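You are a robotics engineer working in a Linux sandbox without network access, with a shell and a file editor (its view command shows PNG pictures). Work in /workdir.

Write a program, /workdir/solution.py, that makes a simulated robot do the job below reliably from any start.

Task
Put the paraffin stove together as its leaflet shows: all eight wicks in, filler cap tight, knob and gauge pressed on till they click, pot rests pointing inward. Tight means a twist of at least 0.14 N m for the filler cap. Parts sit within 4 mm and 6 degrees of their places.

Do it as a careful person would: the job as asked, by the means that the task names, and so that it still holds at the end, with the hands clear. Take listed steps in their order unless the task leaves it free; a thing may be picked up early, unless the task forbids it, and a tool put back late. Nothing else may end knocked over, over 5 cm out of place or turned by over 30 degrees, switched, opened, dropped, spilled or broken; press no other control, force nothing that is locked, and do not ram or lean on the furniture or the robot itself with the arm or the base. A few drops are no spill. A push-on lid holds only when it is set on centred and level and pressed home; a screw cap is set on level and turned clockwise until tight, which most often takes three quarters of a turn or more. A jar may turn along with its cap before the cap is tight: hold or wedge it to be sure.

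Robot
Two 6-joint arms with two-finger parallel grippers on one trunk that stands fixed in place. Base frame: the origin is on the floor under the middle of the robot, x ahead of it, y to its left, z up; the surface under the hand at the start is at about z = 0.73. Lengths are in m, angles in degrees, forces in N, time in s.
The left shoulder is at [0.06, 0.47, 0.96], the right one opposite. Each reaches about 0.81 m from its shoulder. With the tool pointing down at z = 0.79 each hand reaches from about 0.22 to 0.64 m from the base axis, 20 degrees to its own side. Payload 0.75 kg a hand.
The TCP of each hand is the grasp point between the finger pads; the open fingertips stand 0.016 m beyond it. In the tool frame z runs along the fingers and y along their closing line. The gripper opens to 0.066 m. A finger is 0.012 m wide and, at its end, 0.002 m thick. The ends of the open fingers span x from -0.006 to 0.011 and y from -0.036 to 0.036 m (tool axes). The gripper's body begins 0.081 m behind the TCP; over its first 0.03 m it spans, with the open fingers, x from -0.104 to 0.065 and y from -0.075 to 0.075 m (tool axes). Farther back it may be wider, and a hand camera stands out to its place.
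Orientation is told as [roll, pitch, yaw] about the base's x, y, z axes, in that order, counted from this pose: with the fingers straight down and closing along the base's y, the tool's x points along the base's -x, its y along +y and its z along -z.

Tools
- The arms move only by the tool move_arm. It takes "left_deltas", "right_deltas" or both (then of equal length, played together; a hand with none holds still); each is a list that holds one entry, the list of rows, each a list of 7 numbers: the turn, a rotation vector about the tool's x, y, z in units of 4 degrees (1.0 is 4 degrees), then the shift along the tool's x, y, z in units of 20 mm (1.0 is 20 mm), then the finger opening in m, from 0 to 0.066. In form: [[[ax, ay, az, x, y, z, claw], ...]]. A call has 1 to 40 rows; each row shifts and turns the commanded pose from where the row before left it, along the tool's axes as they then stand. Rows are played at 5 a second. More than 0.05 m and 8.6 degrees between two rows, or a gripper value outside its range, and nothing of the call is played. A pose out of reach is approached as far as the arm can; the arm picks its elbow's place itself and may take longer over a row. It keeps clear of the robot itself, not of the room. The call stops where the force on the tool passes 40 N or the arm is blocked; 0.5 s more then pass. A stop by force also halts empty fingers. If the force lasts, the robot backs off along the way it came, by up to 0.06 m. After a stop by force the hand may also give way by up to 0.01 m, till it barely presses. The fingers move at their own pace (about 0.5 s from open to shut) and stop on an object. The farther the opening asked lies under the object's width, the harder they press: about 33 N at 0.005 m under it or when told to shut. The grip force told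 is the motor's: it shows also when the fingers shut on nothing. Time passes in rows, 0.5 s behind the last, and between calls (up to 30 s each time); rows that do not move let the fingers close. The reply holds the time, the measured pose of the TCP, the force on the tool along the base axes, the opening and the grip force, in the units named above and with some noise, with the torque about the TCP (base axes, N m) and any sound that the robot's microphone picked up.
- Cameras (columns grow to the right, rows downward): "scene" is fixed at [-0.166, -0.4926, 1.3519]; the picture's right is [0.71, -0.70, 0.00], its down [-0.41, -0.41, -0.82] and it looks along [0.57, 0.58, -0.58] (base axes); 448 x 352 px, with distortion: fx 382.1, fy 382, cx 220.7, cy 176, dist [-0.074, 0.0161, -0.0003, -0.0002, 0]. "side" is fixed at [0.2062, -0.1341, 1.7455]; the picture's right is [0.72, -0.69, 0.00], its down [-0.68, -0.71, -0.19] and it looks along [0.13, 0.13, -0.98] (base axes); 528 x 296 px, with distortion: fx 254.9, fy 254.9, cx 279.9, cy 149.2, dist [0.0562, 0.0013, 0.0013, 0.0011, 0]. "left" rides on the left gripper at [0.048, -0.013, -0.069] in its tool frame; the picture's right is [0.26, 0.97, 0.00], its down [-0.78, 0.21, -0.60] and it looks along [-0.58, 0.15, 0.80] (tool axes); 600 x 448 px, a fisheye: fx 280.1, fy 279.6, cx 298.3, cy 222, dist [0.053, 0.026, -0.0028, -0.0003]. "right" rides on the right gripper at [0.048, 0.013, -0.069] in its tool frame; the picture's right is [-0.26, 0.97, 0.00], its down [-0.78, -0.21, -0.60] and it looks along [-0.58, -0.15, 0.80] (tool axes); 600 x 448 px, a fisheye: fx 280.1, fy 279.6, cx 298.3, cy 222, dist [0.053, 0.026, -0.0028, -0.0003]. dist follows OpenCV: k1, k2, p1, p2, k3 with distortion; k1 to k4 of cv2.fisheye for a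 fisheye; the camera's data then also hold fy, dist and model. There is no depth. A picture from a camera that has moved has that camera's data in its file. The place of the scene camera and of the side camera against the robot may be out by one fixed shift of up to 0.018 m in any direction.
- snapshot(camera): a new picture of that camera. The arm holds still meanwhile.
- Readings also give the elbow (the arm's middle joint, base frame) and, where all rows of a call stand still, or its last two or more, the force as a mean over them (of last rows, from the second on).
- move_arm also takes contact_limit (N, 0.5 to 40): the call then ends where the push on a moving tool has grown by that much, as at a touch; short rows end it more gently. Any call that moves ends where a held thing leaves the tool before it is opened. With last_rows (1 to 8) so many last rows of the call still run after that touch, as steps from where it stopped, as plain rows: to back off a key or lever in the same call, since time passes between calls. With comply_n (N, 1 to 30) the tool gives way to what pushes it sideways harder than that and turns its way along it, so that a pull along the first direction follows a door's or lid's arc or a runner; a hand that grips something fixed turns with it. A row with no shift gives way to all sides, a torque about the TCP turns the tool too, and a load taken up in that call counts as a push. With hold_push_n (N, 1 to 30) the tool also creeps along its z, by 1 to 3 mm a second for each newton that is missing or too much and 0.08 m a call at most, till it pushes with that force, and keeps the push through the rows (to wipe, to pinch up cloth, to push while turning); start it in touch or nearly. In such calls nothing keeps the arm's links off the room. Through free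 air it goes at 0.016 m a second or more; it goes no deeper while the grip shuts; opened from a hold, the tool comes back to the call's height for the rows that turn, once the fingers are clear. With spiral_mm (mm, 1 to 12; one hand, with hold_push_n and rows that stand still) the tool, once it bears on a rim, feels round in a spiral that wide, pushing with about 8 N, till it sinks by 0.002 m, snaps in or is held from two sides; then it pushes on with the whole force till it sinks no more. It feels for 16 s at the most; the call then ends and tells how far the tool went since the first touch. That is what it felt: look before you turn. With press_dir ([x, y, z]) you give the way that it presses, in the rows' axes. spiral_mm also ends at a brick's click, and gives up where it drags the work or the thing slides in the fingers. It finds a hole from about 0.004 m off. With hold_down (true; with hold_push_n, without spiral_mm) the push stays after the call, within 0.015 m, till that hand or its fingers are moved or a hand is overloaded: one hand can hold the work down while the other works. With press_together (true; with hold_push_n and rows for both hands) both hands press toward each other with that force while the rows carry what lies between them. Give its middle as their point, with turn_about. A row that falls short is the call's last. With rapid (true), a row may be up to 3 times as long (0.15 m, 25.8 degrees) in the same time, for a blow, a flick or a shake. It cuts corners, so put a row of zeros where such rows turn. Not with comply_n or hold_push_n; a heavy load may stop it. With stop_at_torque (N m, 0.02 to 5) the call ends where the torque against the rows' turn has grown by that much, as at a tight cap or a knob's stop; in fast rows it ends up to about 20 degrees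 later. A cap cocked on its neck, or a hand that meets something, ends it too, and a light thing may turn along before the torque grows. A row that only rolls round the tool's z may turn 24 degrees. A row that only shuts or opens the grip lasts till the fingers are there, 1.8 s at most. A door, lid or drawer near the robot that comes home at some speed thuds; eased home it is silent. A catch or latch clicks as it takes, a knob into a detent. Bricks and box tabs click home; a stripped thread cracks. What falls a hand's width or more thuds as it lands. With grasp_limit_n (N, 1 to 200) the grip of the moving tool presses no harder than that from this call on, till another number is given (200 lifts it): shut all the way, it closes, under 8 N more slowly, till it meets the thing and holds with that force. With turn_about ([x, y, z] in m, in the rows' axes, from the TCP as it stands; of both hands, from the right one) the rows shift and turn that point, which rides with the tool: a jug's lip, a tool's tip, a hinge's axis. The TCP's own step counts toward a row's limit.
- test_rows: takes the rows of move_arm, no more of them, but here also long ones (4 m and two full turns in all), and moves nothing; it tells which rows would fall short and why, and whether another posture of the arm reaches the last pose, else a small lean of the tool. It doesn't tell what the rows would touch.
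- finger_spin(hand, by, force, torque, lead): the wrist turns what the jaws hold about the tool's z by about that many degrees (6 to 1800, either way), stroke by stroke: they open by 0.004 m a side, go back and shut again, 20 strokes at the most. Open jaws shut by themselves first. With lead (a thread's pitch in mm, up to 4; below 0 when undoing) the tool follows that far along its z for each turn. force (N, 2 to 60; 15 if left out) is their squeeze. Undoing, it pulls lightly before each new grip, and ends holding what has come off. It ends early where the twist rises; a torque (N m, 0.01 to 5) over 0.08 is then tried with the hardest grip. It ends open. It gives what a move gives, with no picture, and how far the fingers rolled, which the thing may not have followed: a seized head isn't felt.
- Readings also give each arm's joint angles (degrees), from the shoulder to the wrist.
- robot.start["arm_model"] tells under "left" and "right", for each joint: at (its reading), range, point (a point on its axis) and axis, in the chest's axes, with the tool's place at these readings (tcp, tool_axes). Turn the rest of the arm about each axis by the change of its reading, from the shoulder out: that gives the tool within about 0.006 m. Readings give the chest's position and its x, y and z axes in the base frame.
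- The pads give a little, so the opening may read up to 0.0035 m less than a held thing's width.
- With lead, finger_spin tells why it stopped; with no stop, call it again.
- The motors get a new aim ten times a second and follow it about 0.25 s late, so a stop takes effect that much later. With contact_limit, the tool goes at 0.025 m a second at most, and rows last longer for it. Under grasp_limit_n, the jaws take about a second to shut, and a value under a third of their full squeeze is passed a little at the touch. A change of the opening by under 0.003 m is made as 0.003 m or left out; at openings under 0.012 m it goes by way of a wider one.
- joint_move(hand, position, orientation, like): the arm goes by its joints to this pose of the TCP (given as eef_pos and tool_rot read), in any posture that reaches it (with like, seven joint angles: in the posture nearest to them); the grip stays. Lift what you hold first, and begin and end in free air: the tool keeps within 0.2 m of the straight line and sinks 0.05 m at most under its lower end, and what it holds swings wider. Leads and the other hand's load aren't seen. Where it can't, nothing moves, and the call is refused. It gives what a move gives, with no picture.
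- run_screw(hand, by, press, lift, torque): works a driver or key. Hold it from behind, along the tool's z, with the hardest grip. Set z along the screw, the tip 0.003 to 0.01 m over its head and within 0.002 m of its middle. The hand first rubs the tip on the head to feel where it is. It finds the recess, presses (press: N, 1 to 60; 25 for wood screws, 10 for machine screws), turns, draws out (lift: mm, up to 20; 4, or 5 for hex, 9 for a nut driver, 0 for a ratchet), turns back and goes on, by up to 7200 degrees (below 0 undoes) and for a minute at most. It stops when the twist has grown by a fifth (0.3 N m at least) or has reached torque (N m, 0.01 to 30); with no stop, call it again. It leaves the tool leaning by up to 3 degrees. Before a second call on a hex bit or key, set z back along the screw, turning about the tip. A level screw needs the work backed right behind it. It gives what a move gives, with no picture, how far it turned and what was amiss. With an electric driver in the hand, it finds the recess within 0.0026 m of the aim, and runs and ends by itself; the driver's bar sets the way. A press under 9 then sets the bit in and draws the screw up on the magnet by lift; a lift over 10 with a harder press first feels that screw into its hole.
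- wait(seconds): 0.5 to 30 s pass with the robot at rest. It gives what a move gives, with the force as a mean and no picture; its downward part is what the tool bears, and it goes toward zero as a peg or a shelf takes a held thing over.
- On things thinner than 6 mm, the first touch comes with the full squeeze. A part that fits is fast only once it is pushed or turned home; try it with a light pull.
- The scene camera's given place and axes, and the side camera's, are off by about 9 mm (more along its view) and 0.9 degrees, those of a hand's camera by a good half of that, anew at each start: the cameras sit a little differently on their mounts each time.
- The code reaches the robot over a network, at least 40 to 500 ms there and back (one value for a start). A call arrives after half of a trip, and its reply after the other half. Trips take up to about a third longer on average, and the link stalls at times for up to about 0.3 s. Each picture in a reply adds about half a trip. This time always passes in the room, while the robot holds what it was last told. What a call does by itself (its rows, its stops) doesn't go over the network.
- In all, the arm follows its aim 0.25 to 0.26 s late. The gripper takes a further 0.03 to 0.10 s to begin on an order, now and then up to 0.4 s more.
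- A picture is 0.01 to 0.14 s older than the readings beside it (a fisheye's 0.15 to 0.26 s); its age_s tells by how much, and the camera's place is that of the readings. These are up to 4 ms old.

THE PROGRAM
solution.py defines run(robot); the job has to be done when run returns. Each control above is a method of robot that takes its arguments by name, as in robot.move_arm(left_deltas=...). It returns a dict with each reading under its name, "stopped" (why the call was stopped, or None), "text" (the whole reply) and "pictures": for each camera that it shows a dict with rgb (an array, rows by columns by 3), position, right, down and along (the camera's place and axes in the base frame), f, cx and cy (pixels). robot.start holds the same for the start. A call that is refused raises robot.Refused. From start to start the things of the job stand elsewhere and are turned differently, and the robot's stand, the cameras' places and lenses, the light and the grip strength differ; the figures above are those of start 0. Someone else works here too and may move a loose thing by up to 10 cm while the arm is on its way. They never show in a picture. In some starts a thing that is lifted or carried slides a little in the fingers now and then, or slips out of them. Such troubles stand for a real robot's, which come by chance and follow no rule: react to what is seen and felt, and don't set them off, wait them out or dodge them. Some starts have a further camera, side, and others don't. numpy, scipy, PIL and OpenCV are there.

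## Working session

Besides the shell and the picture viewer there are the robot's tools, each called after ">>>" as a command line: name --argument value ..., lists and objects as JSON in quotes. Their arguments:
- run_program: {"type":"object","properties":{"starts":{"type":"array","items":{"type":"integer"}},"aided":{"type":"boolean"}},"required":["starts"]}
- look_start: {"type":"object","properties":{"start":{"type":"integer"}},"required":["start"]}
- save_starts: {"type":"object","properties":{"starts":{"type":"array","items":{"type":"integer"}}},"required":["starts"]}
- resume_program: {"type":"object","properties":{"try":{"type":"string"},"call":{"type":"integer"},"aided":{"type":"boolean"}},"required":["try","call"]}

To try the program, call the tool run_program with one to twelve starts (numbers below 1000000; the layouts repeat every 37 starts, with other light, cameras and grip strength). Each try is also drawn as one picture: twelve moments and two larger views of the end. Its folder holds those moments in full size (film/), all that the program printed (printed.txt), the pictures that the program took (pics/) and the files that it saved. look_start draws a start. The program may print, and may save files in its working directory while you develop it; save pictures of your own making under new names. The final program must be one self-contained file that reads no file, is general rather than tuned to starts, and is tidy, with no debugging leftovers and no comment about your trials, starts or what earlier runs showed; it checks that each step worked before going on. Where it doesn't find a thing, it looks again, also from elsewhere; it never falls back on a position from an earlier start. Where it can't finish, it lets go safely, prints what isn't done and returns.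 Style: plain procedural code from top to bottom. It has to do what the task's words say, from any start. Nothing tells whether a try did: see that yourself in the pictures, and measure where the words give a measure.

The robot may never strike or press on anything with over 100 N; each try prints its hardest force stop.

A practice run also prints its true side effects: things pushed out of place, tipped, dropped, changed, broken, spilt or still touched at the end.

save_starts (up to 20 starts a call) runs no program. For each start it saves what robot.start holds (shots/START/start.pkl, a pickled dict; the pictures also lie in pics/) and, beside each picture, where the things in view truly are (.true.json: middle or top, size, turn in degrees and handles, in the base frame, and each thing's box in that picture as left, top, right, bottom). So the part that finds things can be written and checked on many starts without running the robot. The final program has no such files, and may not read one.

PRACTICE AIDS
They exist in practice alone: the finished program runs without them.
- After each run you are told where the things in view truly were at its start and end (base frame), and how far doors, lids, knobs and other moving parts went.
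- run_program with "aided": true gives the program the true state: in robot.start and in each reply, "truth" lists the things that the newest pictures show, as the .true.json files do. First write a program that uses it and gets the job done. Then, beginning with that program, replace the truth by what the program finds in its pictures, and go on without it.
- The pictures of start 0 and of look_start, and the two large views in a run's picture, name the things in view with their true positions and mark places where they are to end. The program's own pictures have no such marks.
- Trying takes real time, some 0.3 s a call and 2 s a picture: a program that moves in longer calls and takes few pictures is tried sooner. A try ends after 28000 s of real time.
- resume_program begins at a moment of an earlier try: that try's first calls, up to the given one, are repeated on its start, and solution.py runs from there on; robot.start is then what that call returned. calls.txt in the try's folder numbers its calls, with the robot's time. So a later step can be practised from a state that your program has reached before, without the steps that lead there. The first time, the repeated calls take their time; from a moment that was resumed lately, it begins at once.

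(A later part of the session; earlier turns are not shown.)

```bash
cd /workdir && ls -la . src dev && wc -l src/*.py && cat src/10_base.py
```

```text
.:
total 40
drwxr-xr-x  9 agent agent 4096 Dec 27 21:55 .
drwxr-xr-x 22 root  root  4096 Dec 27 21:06 ..
drwxr-xr-x  3 agent agent 4096 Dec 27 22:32 dev
drwxr-xr-x  2 agent agent 4096 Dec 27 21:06 pics
drwxr-xr-x 41 agent agent 4096 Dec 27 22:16 runs
drwxr-xr-x 39 agent agent 4096 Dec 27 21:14 shots
-rw-r--r--  1 agent agent   70 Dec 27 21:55 solution.py
drwxr-xr-x  2 agent agent 4096 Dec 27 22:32 src
drwxr-xr-x  3 agent agent 4096 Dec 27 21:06 start0
drwxr-xr-x  2 agent agent 4096 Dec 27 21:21 v

dev:
total 528
drwxr-xr-x 3 agent agent   4096 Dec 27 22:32 .
drwxr-xr-x 9 agent agent   4096 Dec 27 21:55 ..
drwxr-xr-x 2 agent agent   4096 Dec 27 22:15 __pycache__
-rw-r--r-- 1 agent agent   2348 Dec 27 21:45 arm0.py
-rw-r--r-- 1 agent agent   2904 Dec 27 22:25 cal.py
-rw-r--r-- 1 agent agent   1540 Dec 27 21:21 cam.py
-rw-r--r-- 1 agent agent   1883 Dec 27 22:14 collect.py
-rw-r--r-- 1 agent agent   1199 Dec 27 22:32 env.py
-rw-r--r-- 1 agent agent   1160 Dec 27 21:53 fing1.py
-rw-r--r-- 1 agent agent   2399 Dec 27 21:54 fing2.pkl
-rw-r--r-- 1 agent agent   2614 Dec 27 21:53 fing2.py
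-rw-r--r-- 1 agent agent   1125 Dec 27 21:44 fr1.py
-rw-r--r-- 1 agent agent   4202 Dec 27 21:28 geo1.pkl
-rw-r--r-- 1 agent agent   6792 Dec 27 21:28 geo1.py
-rw-r--r-- 1 agent agent 406625 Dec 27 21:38 geo2.pkl
-rw-r--r-- 1 agent agent   2325 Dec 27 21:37 geo2.py
-rw-r--r-- 1 agent agent   2643 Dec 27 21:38 geo3.py
-rw-r--r-- 1 agent agent   1492 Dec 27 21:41 geo4.py
-rw-r--r-- 1 agent agent   7196 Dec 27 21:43 geo5.pkl
-rw-r--r-- 1 agent agent    928 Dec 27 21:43 geo5.py
-rw-r--r-- 1 agent agent   1484 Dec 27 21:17 kin.py
-rw-r--r-- 1 agent agent   1407 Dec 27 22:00 lay.py
-rw-r--r-- 1 agent agent   2578 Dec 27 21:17 lib.py
-rw-r--r-- 1 agent agent    864 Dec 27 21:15 mont.py
-rw-r--r-- 1 agent agent   1402 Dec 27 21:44 plot.py
-rw-r--r-- 1 agent agent    828 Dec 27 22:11 prof.py
-rw-r--r-- 1 agent agent    315 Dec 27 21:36 show.py
-rw-r--r-- 1 agent agent   1039 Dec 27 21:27 sweep.py
-rw-r--r-- 1 agent agent    271 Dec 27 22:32 t1.py
-rw-r--r-- 1 agent agent   1129 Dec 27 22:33 t2.py

src:
total 96
drwxr-xr-x 2 agent agent  4096 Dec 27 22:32 .
drwxr-xr-x 9 agent agent  4096 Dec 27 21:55 ..
-rw-r--r-- 1 agent agent  8571 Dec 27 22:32 10_base.py
-rw-r--r-- 1 agent agent 13046 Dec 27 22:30 20_camera.py
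-rw-r--r-- 1 agent agent  6800 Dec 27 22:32 30_calib.py
-rw-r--r-- 1 agent agent  7332 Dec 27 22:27 40_parts.py
-rw-r--r-- 1 agent agent  5120 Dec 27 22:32 45_survey.py
-rw-r--r-- 1 agent agent  9071 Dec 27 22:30 50_motion.py
-rw-r--r-- 1 agent agent  3880 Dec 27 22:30 60_plan.py
-rw-r--r-- 1 agent agent  7508 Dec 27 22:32 70_carry.py
-rw-r--r-- 1 agent agent  7417 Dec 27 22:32 80_tank.py
-rw-r--r-- 1 agent agent  1039 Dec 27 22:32 90_job.py
  218 src/10_base.py
  241 src/20_camera.py
  137 src/30_calib.py
  132 src/40_parts.py
   99 src/45_survey.py
  182 src/50_motion.py
   75 src/60_plan.py
  168 src/70_carry.py
  137 src/80_tank.py
   17 src/90_job.py
 1406 total
"""Puts the paraffin stove together with two arms, guided by the hand cameras."""
from types import SimpleNamespace as Record

import cv2
import numpy as np
from scipy import ndimage
from scipy.optimize import least_squares
from scipy.spatial.transform import Rotation

# Lengths are in m and angles in degrees. A pose is a 4 x 4 matrix.
TABLE = 0.73
HANDS = ("left", "right")
SIDE = {"left": -1, "right": 1}
SHOULDER = {"left": np.array([0.06, 0.47, 0.96]), "right": np.array([0.06, -0.47, 0.96])}
DOWN = np.diag([-1.0, 1.0, -1.0])
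FLANGE = np.array([[0.0, 0, 1], [0, 1, 0], [-1, 0, 0]])
JOINT_LOW = np.array([-170, -95, 14, -165, 12, -168])
JOINT_HIGH = np.array([170, 68, 170, 165, 121, 168])
OPEN = 0.066

arms = {}
world = Record(parts=[], racks=[], seats=[], tank=None, back=1.0)


class Trouble(Exception):
    """A step did not work out; its caller may try again."""


# ---------------------------------------------------------------- geometry

def turn(axis, angle):
    c, s = np.cos(np.radians(angle)), np.sin(np.radians(angle))
    if axis == "x":
        return np.array([[1, 0, 0], [0, c, -s], [0, s, c]])
    if axis == "y":
        return np.array([[c, 0, s], [0, 1, 0], [-s, 0, c]])
    return np.array([[c, -s, 0], [s, c, 0], [0, 0, 1]])


def pose(rotation=np.eye(3), place=(0, 0, 0)):
    result = np.eye(4)
    result[:3, :3], result[:3, 3] = rotation, place
    return result


def inverse(frame):
    return pose(frame[:3, :3].T, -frame[:3, :3].T @ frame[:3, 3])


def apply(frame, points):
    return np.asarray(points) @ frame[:3, :3].T + frame[:3, 3]


def shifted(frame, x=0.0, y=0.0, z=0.0):
    return pose(place=(x, y, z)) @ frame


def from_vector(vector):
    """The pose for a rotation vector in degrees followed by a shift."""
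    return pose(Rotation.from_rotvec(vector[:3], degrees=True).as_matrix(), vector[3:])


def to_vector(frame):
    return np.r_[Rotation.from_matrix(frame[:3, :3]).as_rotvec(degrees=True), frame[:3, 3]]


def length(vector):
    return np.linalg.norm(vector, axis=-1)


def unit(vector):
    return vector / (length(vector)[..., None] + 1e-12)


def heading(vector):
    return np.degrees(np.arctan2(vector[1], vector[0]))


def wrap(angle, period=360):
    return (angle + period / 2) % period - period / 2


def leaning(bearing, lean, roll=0.0):
    """Tool axes with the fingers tipped from straight down toward a bearing."""
    return turn("z", bearing) @ turn("y", -lean) @ DOWN @ turn("z", roll)


# ---------------------------------------------------------------- the arms

def linkage(hand, joints):
    """The tool's pose, and a point and the axis of each joint."""
    side, shoulder = SIDE[hand], SHOULDER[hand]
    upper = turn("z", side * joints[0]) @ turn("y", joints[1])
    elbow = shoulder + upper @ [0.06, 0, 0.3]
    lower = upper @ turn("y", joints[2] - 90)
    wrist = elbow + 0.3 * lower[:, 0]
    bent = lower @ turn("x", side * joints[3]) @ turn("y", joints[4])
    tool = pose(bent @ turn("x", side * joints[5]) @ FLANGE, wrist + 0.2 * bent[:, 0])
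    axes = [[0, 0, side], upper[:, 1], upper[:, 1], side * lower[:, 0], bent[:, 1], side * bent[:, 0]]
    return tool, np.array([shoulder, shoulder, elbow, wrist, wrist, wrist]), np.array(axes)


def solve_joints(hand, tool):
    """The elbow-up joint angles for a tool pose, or None where the arm is too short."""
    side = SIDE[hand]
    wrist = tool[:3, 3] - 0.2 * tool[:3, 2] - SHOULDER[hand]
    upper, lower, span = np.hypot(0.06, 0.3), 0.3, length(wrist)
    if not 0.05 < span < upper + lower:
        return None
    rise = np.arcsin(wrist[2] / span)
    up = np.degrees(rise + np.arccos((upper ** 2 + span ** 2 - lower ** 2) / (2 * upper * span)))
    fore = np.degrees(rise - np.arccos((lower ** 2 + span ** 2 - upper ** 2) / (2 * lower * span)))
    lift = 90 - up - np.degrees(np.arctan(0.2))
    rest = (turn("z", heading(wrist)) @ turn("y", -fore)).T @ tool[:3, :3] @ FLANGE.T
    swing, bend, roll = np.degrees([np.arctan2(rest[1, 0], -rest[2, 0]), np.arccos(np.clip(rest[0, 0], -1, 1)),
                                    np.arctan2(rest[0, 1], rest[0, 2])])
    return np.array([side * heading(wrist), lift, 90 - lift - fore, side * swing, bend, side * roll])


def true_tool(hand, joints):
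    """Where the tool really is at these readings of the joints."""
    arm = arms[hand]
    return shifted(linkage(hand, joints + arm.offset)[0], *arm.shift)


def tool_now(hand):
    return true_tool(hand, arms[hand].joints)


def joints_for(hand, tool):
    """The readings at which the tool really is at this pose, or None where it is out of reach."""
    arm = arms[hand]
    joints = solve_joints(hand, shifted(tool, *-arm.shift))
    if joints is None:
        return None
    joints = joints - arm.offset
    return joints if np.all((JOINT_LOW < joints) & (joints < JOINT_HIGH)) else None


def take_readings(reply):
    for hand, arm in arms.items():
        axes = Rotation.from_euler("xyz", reply[hand + "_tool_rot"], degrees=True).as_matrix() @ DOWN
        arm.joints = solve_joints(hand, pose(axes, reply[hand + "_eef_pos"]))
        arm.width = reply[hand + "_grip_width"]
        arm.force = np.array(reply[hand + "_wrist_force"])


def set_up_arms(robot):
    world.robot = robot
    for hand in HANDS:
        side = SIDE[hand]
        axes = np.array([[-0.256 * side, 0.9667, 0], [-0.776, -0.2056 * side, -0.5963], [-0.5764, -0.1526 * side, 0.8027]])
        mount = pose(Rotation.from_matrix(axes.T).as_matrix(), [0.048, 0.013 * side, -0.069])
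        arms[hand] = Record(offset=np.zeros(6), shift=np.zeros(3), mount=mount, grey=np.full(3, 150.0), grip=OPEN, load=None,
                            lag=np.array([[-0.13, -1.6, -0.35, -0.12, -0.2, -0.15], [0.15, 0.5, 0.4, 0.1, 0.15, 0.15]]))
    take_readings(robot.start)
    for arm in arms.values():
        arm.aim = arm.joints


def send(hand, aims, grip=None, **options):
    """Plays a list of commanded joint angles, one row each, and returns the last reply."""
    arm = arms[hand]
    arm.grip = arm.grip if grip is None else float(np.clip(grip, 0, OPEN))
    frames = [linkage(hand, joints)[0] for joints in [arm.aim, *aims]]
    rows = [(to_vector(inverse(a) @ b) / [4, 4, 4, 0.02, 0.02, 0.02]).tolist() + [arm.grip]
            for a, b in zip(frames, frames[1:])]
    arm.aim = aims[-1]
    for first in range(0, len(rows), 40):
        reply = world.robot.move_arm(**{hand + "_deltas": [rows[first:first + 40]]}, **options)
        take_readings(reply)
        if reply["stopped"]:
            arm.aim = arm.joints
            break
    return reply


def in_rows(hand, start, corners, step=0.035, angle=7.0):
    """Cuts a path of joint angles into steps that fit into a row."""
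    aims = []
    for end in corners:
        frames = [linkage(hand, start + (end - start) * share)[0] for share in np.linspace(0, 1, 6)]
        moves = np.array([to_vector(inverse(a) @ b) for a, b in zip(frames, frames[1:])])
        count = int(np.ceil(5 * max(length(moves[:, :3]).max() / angle, length(moves[:, 3:]).max() / step, 0.1)))
        aims += [start + (end - start) * k / count for k in range(1, count + 1)]
        start = end
    return aims


def joint_lags(hand, joints):
    """How far each joint stays behind its command when it turns backward and forward."""
    reach = length(linkage(hand, joints)[1][3, :2] - SHOULDER[hand][:2])
    return arms[hand].lag + np.outer([-5.0, -2.5], [0, reach - 0.48, 0, 0, 0, 0])


def follow(hand, corners, step=0.035, grip=None, free=True, **options):
    """Moves through these joint angles, leading each joint by its friction; free moves refine that lead."""
    arm = arms[hand]
    path = in_rows(hand, arm.joints, corners, step)
    aims, way = [], np.zeros(6)
    for before, joints in zip([arm.joints] + path, path):
        change = joints - before
        way = np.where(np.abs(change) * len(path) > [0.02, 0.06, 0.05, 0.1, 0.1, 0.3], np.sign(change), way)
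        back, forth = joint_lags(hand, joints)
        aims.append(joints + (forth + back) / 2 + way * (forth - back) / 2)
    aims += [aims[-1] + [0, 0, 0, 0, 0, 1.6]] * free + [aims[-1]] * 3
    reply = send(hand, in_rows(hand, arm.aim, aims, 0.048, 8.4), grip, **options)
    if free and reply["stopped"]:
        raise Trouble("the %s arm was stopped: %s" % (hand, reply["stopped"]))
    if free:
        miss = np.clip(path[-1] - arm.joints, -0.4, 0.4)
        arm.lag += 0.4 * miss * [way < 0, way > 0]
    return reply


def set_grip(hand, opening, **options):
    return send(hand, [arms[hand].aim] * 3, opening, **options)
```

```bash
cd /workdir && cat src/20_camera.py src/30_calib.py
```

```text
# ---------------------------------------------------------------- pictures

# Colours as lightness, log(red / green) and log(green / blue), against the burner plate's grey.
TINTS = {"brass": ((-0.1, 0.22, 0.85), (2.0, 0.2, 0.38)), "green": ((-0.3, -0.45, 0.2), (1.0, 0.26, 0.25)),
         "red": ((-0.15, 0.85, 0.08), (1.0, 0.4, 0.3)), "white": ((0.45, 0.03, 0.06), (0.4, 0.1, 0.12)),
         "black": ((-0.6, 0.02, -0.03), (0.5, 0.13, 0.16)), "soot": ((-0.75, 0.09, 0.05), (0.4, 0.16, 0.2)),
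         "steel": ((-0.28, 0.08, 0.08), (0.5, 0.16, 0.24)), "orange": ((0.2, 0.45, 0.35), (0.7, 0.28, 0.3))}
# Which way the colour changes on crossing an edge into the thing; "any" takes every change.
STEPS = {"any": (0, 0, 0), "dark": (-1, 0, 0), "light": (1, 0, 0), "brass": (0, 0.4, 0.9), "red": (0, 1, 0),
         "white": (0.7, -0.5, -0.5)}

# A finger's corners in mm: across, out from its pad, and along the tool.
FINGER = np.array([[-2.3, 0, 16], [8.5, 0, 16], [8.5, 2.2, 16], [-2.3, 2.2, 16], [16.7, 4, -25], [16.7, 20, -25],
                   [-16, 4, -25], [-16, 20, -25], [-26, 7, -54], [-26, 24, -54], [19, 6, -40], [19, 25, -40]])
KNUCKLE = np.array([[x, out, z] for out in (6, 30) for x, z in ((19, -37), (28, -48), (29, -58), (19, -64), (-18, -62))])
FINGER_LINES = [((-1.56, 0, 14), (-24.25, 6.33, -48), (-1, 0, 0), 24, 7),
                ((8.88, 2.65, 14), (16.66, 19.82, -25), (0, 1, 0.4), 20, -99),
                ((0, -0.18, 15.42), (7, -0.22, 15.38), (0, 0, 1), 4, 15),
                ((5, 6.27, -56.28), (14, 6.25, -56.28), (0, 0, 1), 6, 38),
                ((7.8, 4.76, -30), (10.07, 5.96, -42), (-1, 0, 0), 6, 38)]


def on_finger(points, width, side):
    return (np.asarray(points) / 1000 + [0, width / 2, 0]) * [1, side, 1]


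def project(view, points):
    """Pixels of points given in the camera's frame."""
    radius = length(points[..., :2]) + 1e-12
    angle = np.arctan2(radius, points[..., 2])
    scale = angle * (1 + sum(float(k) * (angle * angle) ** n for n, k in enumerate(view.dist, 1))) / radius
    return view.centre + view.focal * points[..., :2] * scale[..., None]


def pixels_of(view, points):
    return project(view, apply(inverse(view.camera), points))


def sample(image, pixels):
    """The image's values at pixels of any array shape; zero outside of it."""
    flat = pixels.reshape(-1, 2).astype(np.float32)
    rows = np.resize(flat, (len(flat) // 1000 + 1, 1000, 2))
    values = cv2.remap(image, rows[..., 0], rows[..., 1], cv2.INTER_LINEAR)
    return values.reshape(-1, *image.shape[2:])[:len(flat)].reshape(pixels.shape[:-1] + image.shape[2:])


def filled(view, corners):
    """Which pixels a convex body with these corners covers."""
    between = corners[:, None, None] + np.linspace(0, 0.5, 5)[:, None] * (corners[None, :, None] - corners[:, None, None])
    pixels = pixels_of(view, between.reshape(-1, 3))
    mask = np.zeros(view.rgb.shape[:2], np.uint8)
    return cv2.fillConvexPoly(mask, cv2.convexHull(pixels.round().astype(np.int32)), 1)


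def refresh(view):
    """Brings a view up to date with the calibration: its place, its colours and what the fingers leave free."""
    arm = arms[view.hand]
    view.tool = true_tool(view.hand, view.joints)
    view.camera = view.tool @ arm.mount
    rgb = view.rgb.astype(np.float32) / arm.grey.astype(np.float32)
    channels = np.float32([[1 / 3, 1, 0], [1 / 3, -1, 1], [1 / 3, 0, -1]])
    view.shades, view.colour = rgb @ channels, np.log(rgb + 0.07) @ channels
    rows, columns = np.indices(view.rgb.shape[:2])
    hidden = np.hypot(columns - view.centre[0], rows - view.centre[1]) > 326
    hidden[[0, -1]] = hidden[:, [0, -1]] = True
    for side in (-1, 1):
        for corners in (FINGER, KNUCKLE):
            hidden |= filled(view, apply(view.tool, on_finger(corners, view.width, side))) > 0
    view.free = 1 - cv2.dilate(hidden.astype(np.float32), np.ones((5, 5)))
    return view


def without(view, bodies):
    """A copy of a view in which these convex bodies count as hiding what lies behind them."""
    hidden = sum((filled(view, corners) for corners in bodies), np.zeros(view.free.shape, np.uint8))
    return Record(**{**vars(view), "free": view.free * (cv2.dilate(hidden, np.ones((7, 7))) == 0)})


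def as_view(hand, picture):
    arm = arms[hand]
    return refresh(Record(hand=hand, rgb=picture["rgb"], joints=arm.joints, width=arm.width, dist=picture["dist"],
                          focal=np.array([picture["f"], picture["fy"]]), centre=np.array([picture["cx"], picture["cy"]])))


def snap(hand):
    return as_view(hand, world.robot.snapshot(camera=hand)["pictures"][hand])


def likeness(colour, tint):
    """From 0 to 1, how much each pixel looks like a tint."""
    middle, spread = TINTS[tint]
    return 1 / (1 + (((colour - np.float32(middle)) / np.float32(spread)) ** 2).sum(axis=-1) ** 2)


# ---------------------------------------------------------------- fitting outlines to pictures
# An outline has a row for each point on an edge: place, direction along, direction outward, colour step.

def arc(middle, radius, step, count, first=0.0, last=360.0, outward=1):
    angles = np.radians(first + (last - first) * (np.arange(count) + 0.5) / count)
    out = np.stack([np.cos(angles), np.sin(angles), 0 * angles], axis=1)
    return np.hstack([middle + radius * out, out @ turn("z", 90).T, outward * out, np.tile(STEPS[step], (count, 1))])


def line(start, end, outward, step, count):
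    start, end = np.asarray(start, float), np.asarray(end, float)
    places = start + np.outer((np.arange(count) + 0.5) / count, end - start)
    return np.hstack([places, np.tile([*unit(end - start), *outward, *STEPS[step]], (count, 1))])


def edge_strengths(view, to_camera, outline, reach):
    """For each point: its pixel, its normal, and how strong an edge there is at offsets along that normal."""
    pixels, along, out = (project(view, apply(to_camera, outline[:, :3] + 1e-4 * step))
                          for step in (0, outline[:, 3:6], outline[:, 6:9]))
    along = unit(along - pixels)
    normals = along[:, ::-1] * [1, -1]
    normals *= np.sign(((out - pixels) * normals).sum(axis=1))[:, None]
    offsets = np.arange(-reach - 2, reach + 2.01, 0.25)
    spots = pixels[:, None] + offsets[:, None] * normals[:, None]
    profile = sum(sample(view.shades, spots + k * along[:, None]) for k in (-1, 0, 1)) / 3
    slope = -4 * ndimage.gaussian_filter1d(profile, 2.5, axis=1, order=1)
    steps = outline[:, None, 9:]
    strength = np.where(steps.any(axis=2), (slope * steps).sum(axis=2), length(slope))
    seen = ndimage.minimum_filter1d(sample(view.free, spots), 9, axis=1) > 0.5
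    return pixels, normals, offsets[8:-8], (strength * seen)[:, 8:-8], seen[:, len(offsets) // 2]


def edge_misses(view, to_camera, outline, reach):
    """How far, in pixels, each visible point lies from the strongest edge near it, and how that changes with its pose."""
    pixels, normals, offsets, strength, seen = edge_strengths(view, to_camera, outline, reach)
    best = np.clip((strength * (1 - 0.4 * (offsets / reach) ** 2)).argmax(axis=1), 1, len(offsets) - 2)
    before, peak, after = (strength[np.arange(len(best)), best + k] for k in (-1, 0, 1))
    found = (peak > 0.018) & (peak > 0.97 * np.maximum(before, after))
    misses = offsets[best] + np.clip(0.125 * (before - after) / np.minimum(before - 2 * peak + after, -1e-9), -0.3, 0.3)
    nudges = np.diag([0.01] * 3 + [1e-5] * 3)
    slopes = [((project(view, apply(to_camera @ from_vector(nudge), outline[:, :3])) - pixels) * normals).sum(axis=1)
              / nudge.sum() for nudge in nudges]
    return misses[found], np.array(slopes).T[found], np.count_nonzero(seen | found)


def fit_outline(views, outline_from, guess, spread, reaches=(6, 5, 4, 3, 2, 1.5), start=None, pivot=(0, 0, 0)):
    """The pose near the guess at which a thing's outline lies on the edges in these views.

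    spread gives the doubt about the guess: three turns about the pivot and three shifts, along the thing's own axes.
    Returns the pose, the share of the visible points that lie on an edge, their number and what they tell.
    """
    lever = np.eye(6)
    lever[3:, :3] = np.radians(np.cross(np.eye(3), pivot)).T
    frame, prior = guess if start is None else start, lever.T @ np.diag(1 / np.square(spread)) @ lever
    for reach in reaches:
        found = []
        for view in views:
            to_camera = inverse(view.camera) @ frame
            found.append(edge_misses(view, to_camera, outline_from(inverse(to_camera)[:3, 3], view), reach))
        misses, slopes = (np.concatenate([each[k] for each in found]) for k in (0, 1))
        gone, change = to_vector(inverse(guess) @ frame), np.zeros(6)
        for width in (1.0, 0.5, 0.3, 0.2, 0.2, 0.2):
            weights = 4 / (1 + ((misses - slopes @ change) / (width * reach)) ** 2)
            told = slopes.T @ (slopes * weights[:, None])
            change = np.linalg.solve(told + prior, slopes.T @ (weights * misses) - prior @ gone)
        frame = frame @ from_vector(change)
    count = np.count_nonzero(np.abs(misses - slopes @ change) < 0.7)
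    return Record(pose=frame, share=count / max(sum(each[2] for each in found), 1), count=count, told=told)


def best_of(views, outline_from, frames):
    """Of several poses, the one whose outline lies on the strongest edges."""
    totals = np.zeros(len(frames))
    for view in views:
        outline = outline_from(apply(inverse(frames[len(frames) // 2]), view.camera[:3, 3]), view)
        to_cameras = inverse(view.camera) @ np.array(frames)
        pixels, out = (project(view, np.einsum("fij,pj->fpi", to_cameras[:, :3, :3], outline[:, :3] + 1e-4 * step)
                               + to_cameras[:, None, :3, 3]) for step in (0, outline[:, 6:9]))
        soft, across = cv2.GaussianBlur(view.shades, (0, 0), 1.2), 2.5 * unit(out - pixels)
        change = sample(soft, pixels - across) - sample(soft, pixels + across)
        steps = outline[:, 9:]
        strength = np.where(steps.any(axis=1), (change * steps).sum(axis=2), length(change))
        totals += (np.clip(strength, 0, 0.6) * sample(view.free, pixels)).sum(axis=1)
    return frames[totals.argmax()]


def grid(*axes):
    return np.stack(np.meshgrid(*axes, indexing="ij"), axis=-1).reshape(-1, len(axes))



# ---------------------------------------------------------------- searching level planes

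CELL = 0.002


def axes_round(middle, half):
    return [np.arange(m - h, m + h, CELL) for m, h in zip(middle[:2], np.broadcast_to(half, 2))]


def from_above(view, image, xs, ys, height):
    """An image of a view laid out on a level plane, and where the view sees that plane well."""
    spots = apply(inverse(view.camera), grid(xs, ys, [height]).reshape(len(xs), len(ys), 3)).astype(np.float32)
    pixels = project(view, spots)
    steep = length(spots) < 1.9 * (view.camera[2, 3] - height)
    return sample(image, pixels), sample(view.free, pixels) * (steep & (spots[..., 2] > 0))


def stamp(spots, radius):
    """A filter kernel that takes the mean over discs round these spots."""
    size = int(np.ceil((np.abs(spots[:, :2]).max() + radius) / CELL))
    cells = grid(*[np.arange(-size, size + 1) * CELL] * 2)
    inside = np.clip((radius - length(cells[:, None] - spots[:, :2]).min(axis=1)) / CELL + 0.5, 0, 1)
    return (inside / inside.sum()).reshape(2 * size + 1, -1).astype(np.float32)


def filtered(image, kernel):
    return cv2.filter2D(image.astype(np.float32), -1, kernel.astype(np.float32), borderType=cv2.BORDER_CONSTANT)


def peaks(match, xs, ys, count=1):
    """The highest peaks of a map, each with its place on the table."""
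    rows, columns = np.nonzero(match == ndimage.maximum_filter(match, 7))
    return [(match[rows[k], columns[k]], np.array([xs[rows[k]], ys[columns[k]], TABLE]))
            for k in np.argsort(-match[rows, columns])[:count]]


def ring_match(views, xs, ys, radius, height):
    """How well the edges in these views agree on a level circle round each spot of a plane."""
    edges, seen = 0, 0.5
    for view in views:
        shades, free = from_above(view, view.shades, xs, ys, height)
        slope = np.gradient(shades, axis=0) + 1j * np.gradient(shades, axis=1)
        doubled = (slope ** 2).sum(axis=2)
        edges, seen = edges + free * doubled / (np.abs(doubled) + 0.004), seen + free
    steps = np.arange(-round(radius / CELL) - 1, round(radius / CELL) + 2) * CELL
    spots = steps[:, None] + 1j * steps
    ring = np.clip(1 - np.abs(np.abs(spots) - radius) / CELL, 0, 1)
    ring = ring * np.exp(2j * np.angle(spots)) / ring.sum()
    return filtered(edges.real / seen, ring.real) + filtered(edges.imag / seen, ring.imag)


def mean_likeness(views, tint, xs, ys, height):
    """How much each spot of a plane looks like a tint in all the views that see it."""
    maps, seen = np.array([from_above(view, likeness(view.colour, tint), xs, ys, height) for view in views]).swapaxes(0, 1)
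    return ((np.sqrt(np.maximum(maps, 0)) * seen).sum(axis=0) / (seen.sum(axis=0) + 0.3)) ** 2

# ---------------------------------------------------------------- the tank
# Its frame has the origin on the table under its middle.

TUBES = [0.034 * turn("z", 22.5 + 45 * k)[:, 0] + [0, 0, 0.1] for k in range(8)]
SOCKETS = [0.084 * turn("z", 90 * k)[:, 0] + [0, 0, 0.095] for k in range(4)]
NECK = np.array([0.068, -0.068, 0.070])
KNOB_SPINDLE = np.array([-0.068, -0.068, 0.068])
GAUGE_SPINDLE = np.array([0.068, 0.068, 0.068])
DECK, PLATE, RIM = 0.056, 0.0923, 0.099


def at_height(point, height):
    return np.array([point[0], point[1], height])


def behind(points, eye, radius, bottom, top, middle=(0, 0)):
    """Which points an upright cylinder hides from the eye."""
    levels = np.linspace(bottom, top, 12)[:, None]
    shares = (levels - points[:, 2]) / (eye[2] - points[:, 2])
    crossings = points[:, :2] + shares[..., None] * (eye[:2] - points[:, :2])
    return ((length(crossings - middle) < radius) & (shares > 0.005) & (shares < 1)).any(axis=0)


def tank_outline(eye, view):
    """The edges of the tank that show from a place in its frame."""
    facing = heading(eye)
    hidden = np.degrees(np.arccos(min(1, 0.066 / length(eye[:2])))) + 6
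    edges = [arc([0, 0, RIM], 0.0645, "any", 60, facing + hidden, facing + 360 - hidden),
             arc([0, 0, 0.1], 0.019, "light", 12, facing + 110, facing + 250),
             arc(at_height(KNOB_SPINDLE, DECK), 0.0173, "red", 24), arc(at_height(GAUGE_SPINDLE, DECK), 0.0173, "light", 24)]
    edges += [arc(at_height(tube, 0.098), 0.0044, "dark", 12) for tube in TUBES] + [arc(NECK, 0.009, "dark", 20)]
    for socket in SOCKETS:
        for k in range(4):
            out, along = turn("z", 90 * k).T[:2]
            edges.append(line(socket + 0.0056 * out - 0.004 * along, socket + 0.0056 * out + 0.004 * along, out, "dark", 4))
    outline = np.concatenate(edges)
    return outline[~behind(outline[:, :3], eye, 0.063, 0.088, RIM) | (outline[:, 2] > 0.09)]


def spot_tubes(view, middle, half):
    """How well the ring of brass tubes shows in a view within half of a place, and its rough pose."""
    xs, ys = axes_round(middle, half + 0.045)
    brass = np.multiply(*from_above(view, likeness(view.colour, "brass"), xs, ys, TABLE + 0.097))
    found = []
    for yaw in range(0, 45, 5):
        ring = np.array(TUBES) @ turn("z", yaw).T
        match = filtered(brass, stamp(ring, 0.007)) - filtered(brass, stamp(ring @ turn("z", 22.5), 0.004))
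        score, place = peaks(match, xs, ys)[0]
        found.append((score, pose(turn("z", yaw), place)))
    return max(found, key=lambda each: each[0])


def redness(view, tank):
    disc = arc(at_height(KNOB_SPINDLE, DECK), 0.012, "red", 24)[:, :3]
    return sample(likeness(view.colour, "red"), pixels_of(view, apply(tank, disc))).mean()


def sight_tank(views, middle, half):
    """Notes in each view that shows the bare tank how it stands against the camera; returns these views."""
    spotted = [(view, frame) for view in views for score, frame in [spot_tubes(view, middle, half)] if score > 0.25]
    if not spotted:
        return []

    def turned(frame, yaw):
        return frame @ pose(turn("z", 45 * round((yaw - heading(frame[:, 0])) / 45)))

    yaw = max(range(0, 360, 15), key=lambda yaw: sum(redness(view, turned(frame, yaw)) for view, frame in spotted))
    return [view for view, frame in spotted if measure_tank(view, turned(frame, yaw), [5, 5, 5, 0.01, 0.01, 0.015])]


def measure_tank(view, guess, spread):
    fit = fit_outline([view], tank_outline, guess, spread)
    view.sight = Record(pose=inverse(view.camera) @ fit.pose, told=fit.told)
    view.fit = fit  #dev
    return fit.share > 0.6 and fit.count > 100


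# ---------------------------------------------------------------- calibration

def finger_outline(eye, view):
    edges = []
    for side in (-1, 1):
        for start, end, outward, count, least in FINGER_LINES:
            if 1000 * (view.width / 2 - side * eye[1]) > least:
                edges.append(line(*on_finger([start, end], view.width, side), np.multiply(outward, [1, side, 1]), "dark", count))
    return np.concatenate(edges)


def fit_fingers(hand, views):
    """Finds how the camera sits on the hand from the outline of the fingers; tells whether that worked."""
    arm = arms[hand]
    for view in views:
        view.camera, view.free = arm.mount, np.ones_like(view.free)
    steps = np.arange(-0.018, 0.0181, 0.002)
    start = best_of(views, finger_outline, [pose(place=shift) for shift in grid(steps, steps, steps)])
    fit = fit_outline(views, finger_outline, np.eye(4), [0.8] * 3 + [0.007] * 3, (10, 8, 6, 4, 3, 2, 1.5), start)
    if fit.share > 0.6:
        arm.mount = inverse(fit.pose) @ arm.mount
        arm.fingers = Record(pose=inverse(arm.mount), told=fit.told)
    return fit.share > 0.6


def whitened(sight, predicted, floor):
    """The miss between a measured pose and a predicted one, in units of what the measurement can tell."""
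    doubt = 4 * np.linalg.inv(sight.told) + np.diag(np.square(floor))
    return np.linalg.solve(np.linalg.cholesky(doubt), to_vector(inverse(sight.pose) @ predicted))


def adjust_arms(views):
    """Finds each arm's joint offsets, its place and its camera's mount from sights of the tank. Returns their misses."""
    mounts = {hand: inverse(arm.fingers.pose) for hand, arm in arms.items()}
    spread = [1, 0.5, 0.5, 2.5, 3, 4, 0.006, 0.006, 0.006]

    def misses(values):
        world.tank = pose(turn("z", values[0]), [*values[1:3], TABLE])
        rest = []
        for (hand, arm), part in zip(arms.items(), values[3:].reshape(2, 15)):
            arm.offset, arm.shift, arm.mount = part[:6], part[6:9], from_vector(part[9:]) @ mounts[hand]
            rest += [part[:9] / spread, whitened(arm.fingers, inverse(arm.mount), [0.15] * 3 + [0.0002] * 3)]
        sights = [whitened(view.sight, inverse(true_tool(view.hand, view.joints) @ arms[view.hand].mount) @ world.tank,
                           [0.08] * 3 + [0.00015] * 3) for view in views]
        return np.concatenate(sights + rest)

    first = views[-1].camera @ views[-1].sight.pose
    values = np.r_[heading(first[:, 0]), first[:2, 3], np.zeros(30)]
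    scale = np.r_[1, 0.005, 0.005, np.tile(np.r_[spread, [0.3] * 3, [0.001] * 3], 2)]
    for loss in ("soft_l1", "cauchy"):
        values = least_squares(misses, values, x_scale=scale, loss=loss, f_scale=2, max_nfev=25).x
    return length(misses(values)[:6 * len(views)].reshape(-1, 6))


def plate_grey(views):
    """The colour of the tank's grey plate to a camera."""
    ring = apply(world.tank, arc([0, 0, PLATE], 0.049, "any", 60)[:, :3])
    return np.median([colour for view in views for pixels in [pixels_of(view, ring)]
                      for colour in sample(view.rgb, pixels)[sample(view.free, pixels) > 0.5]], axis=0)
```

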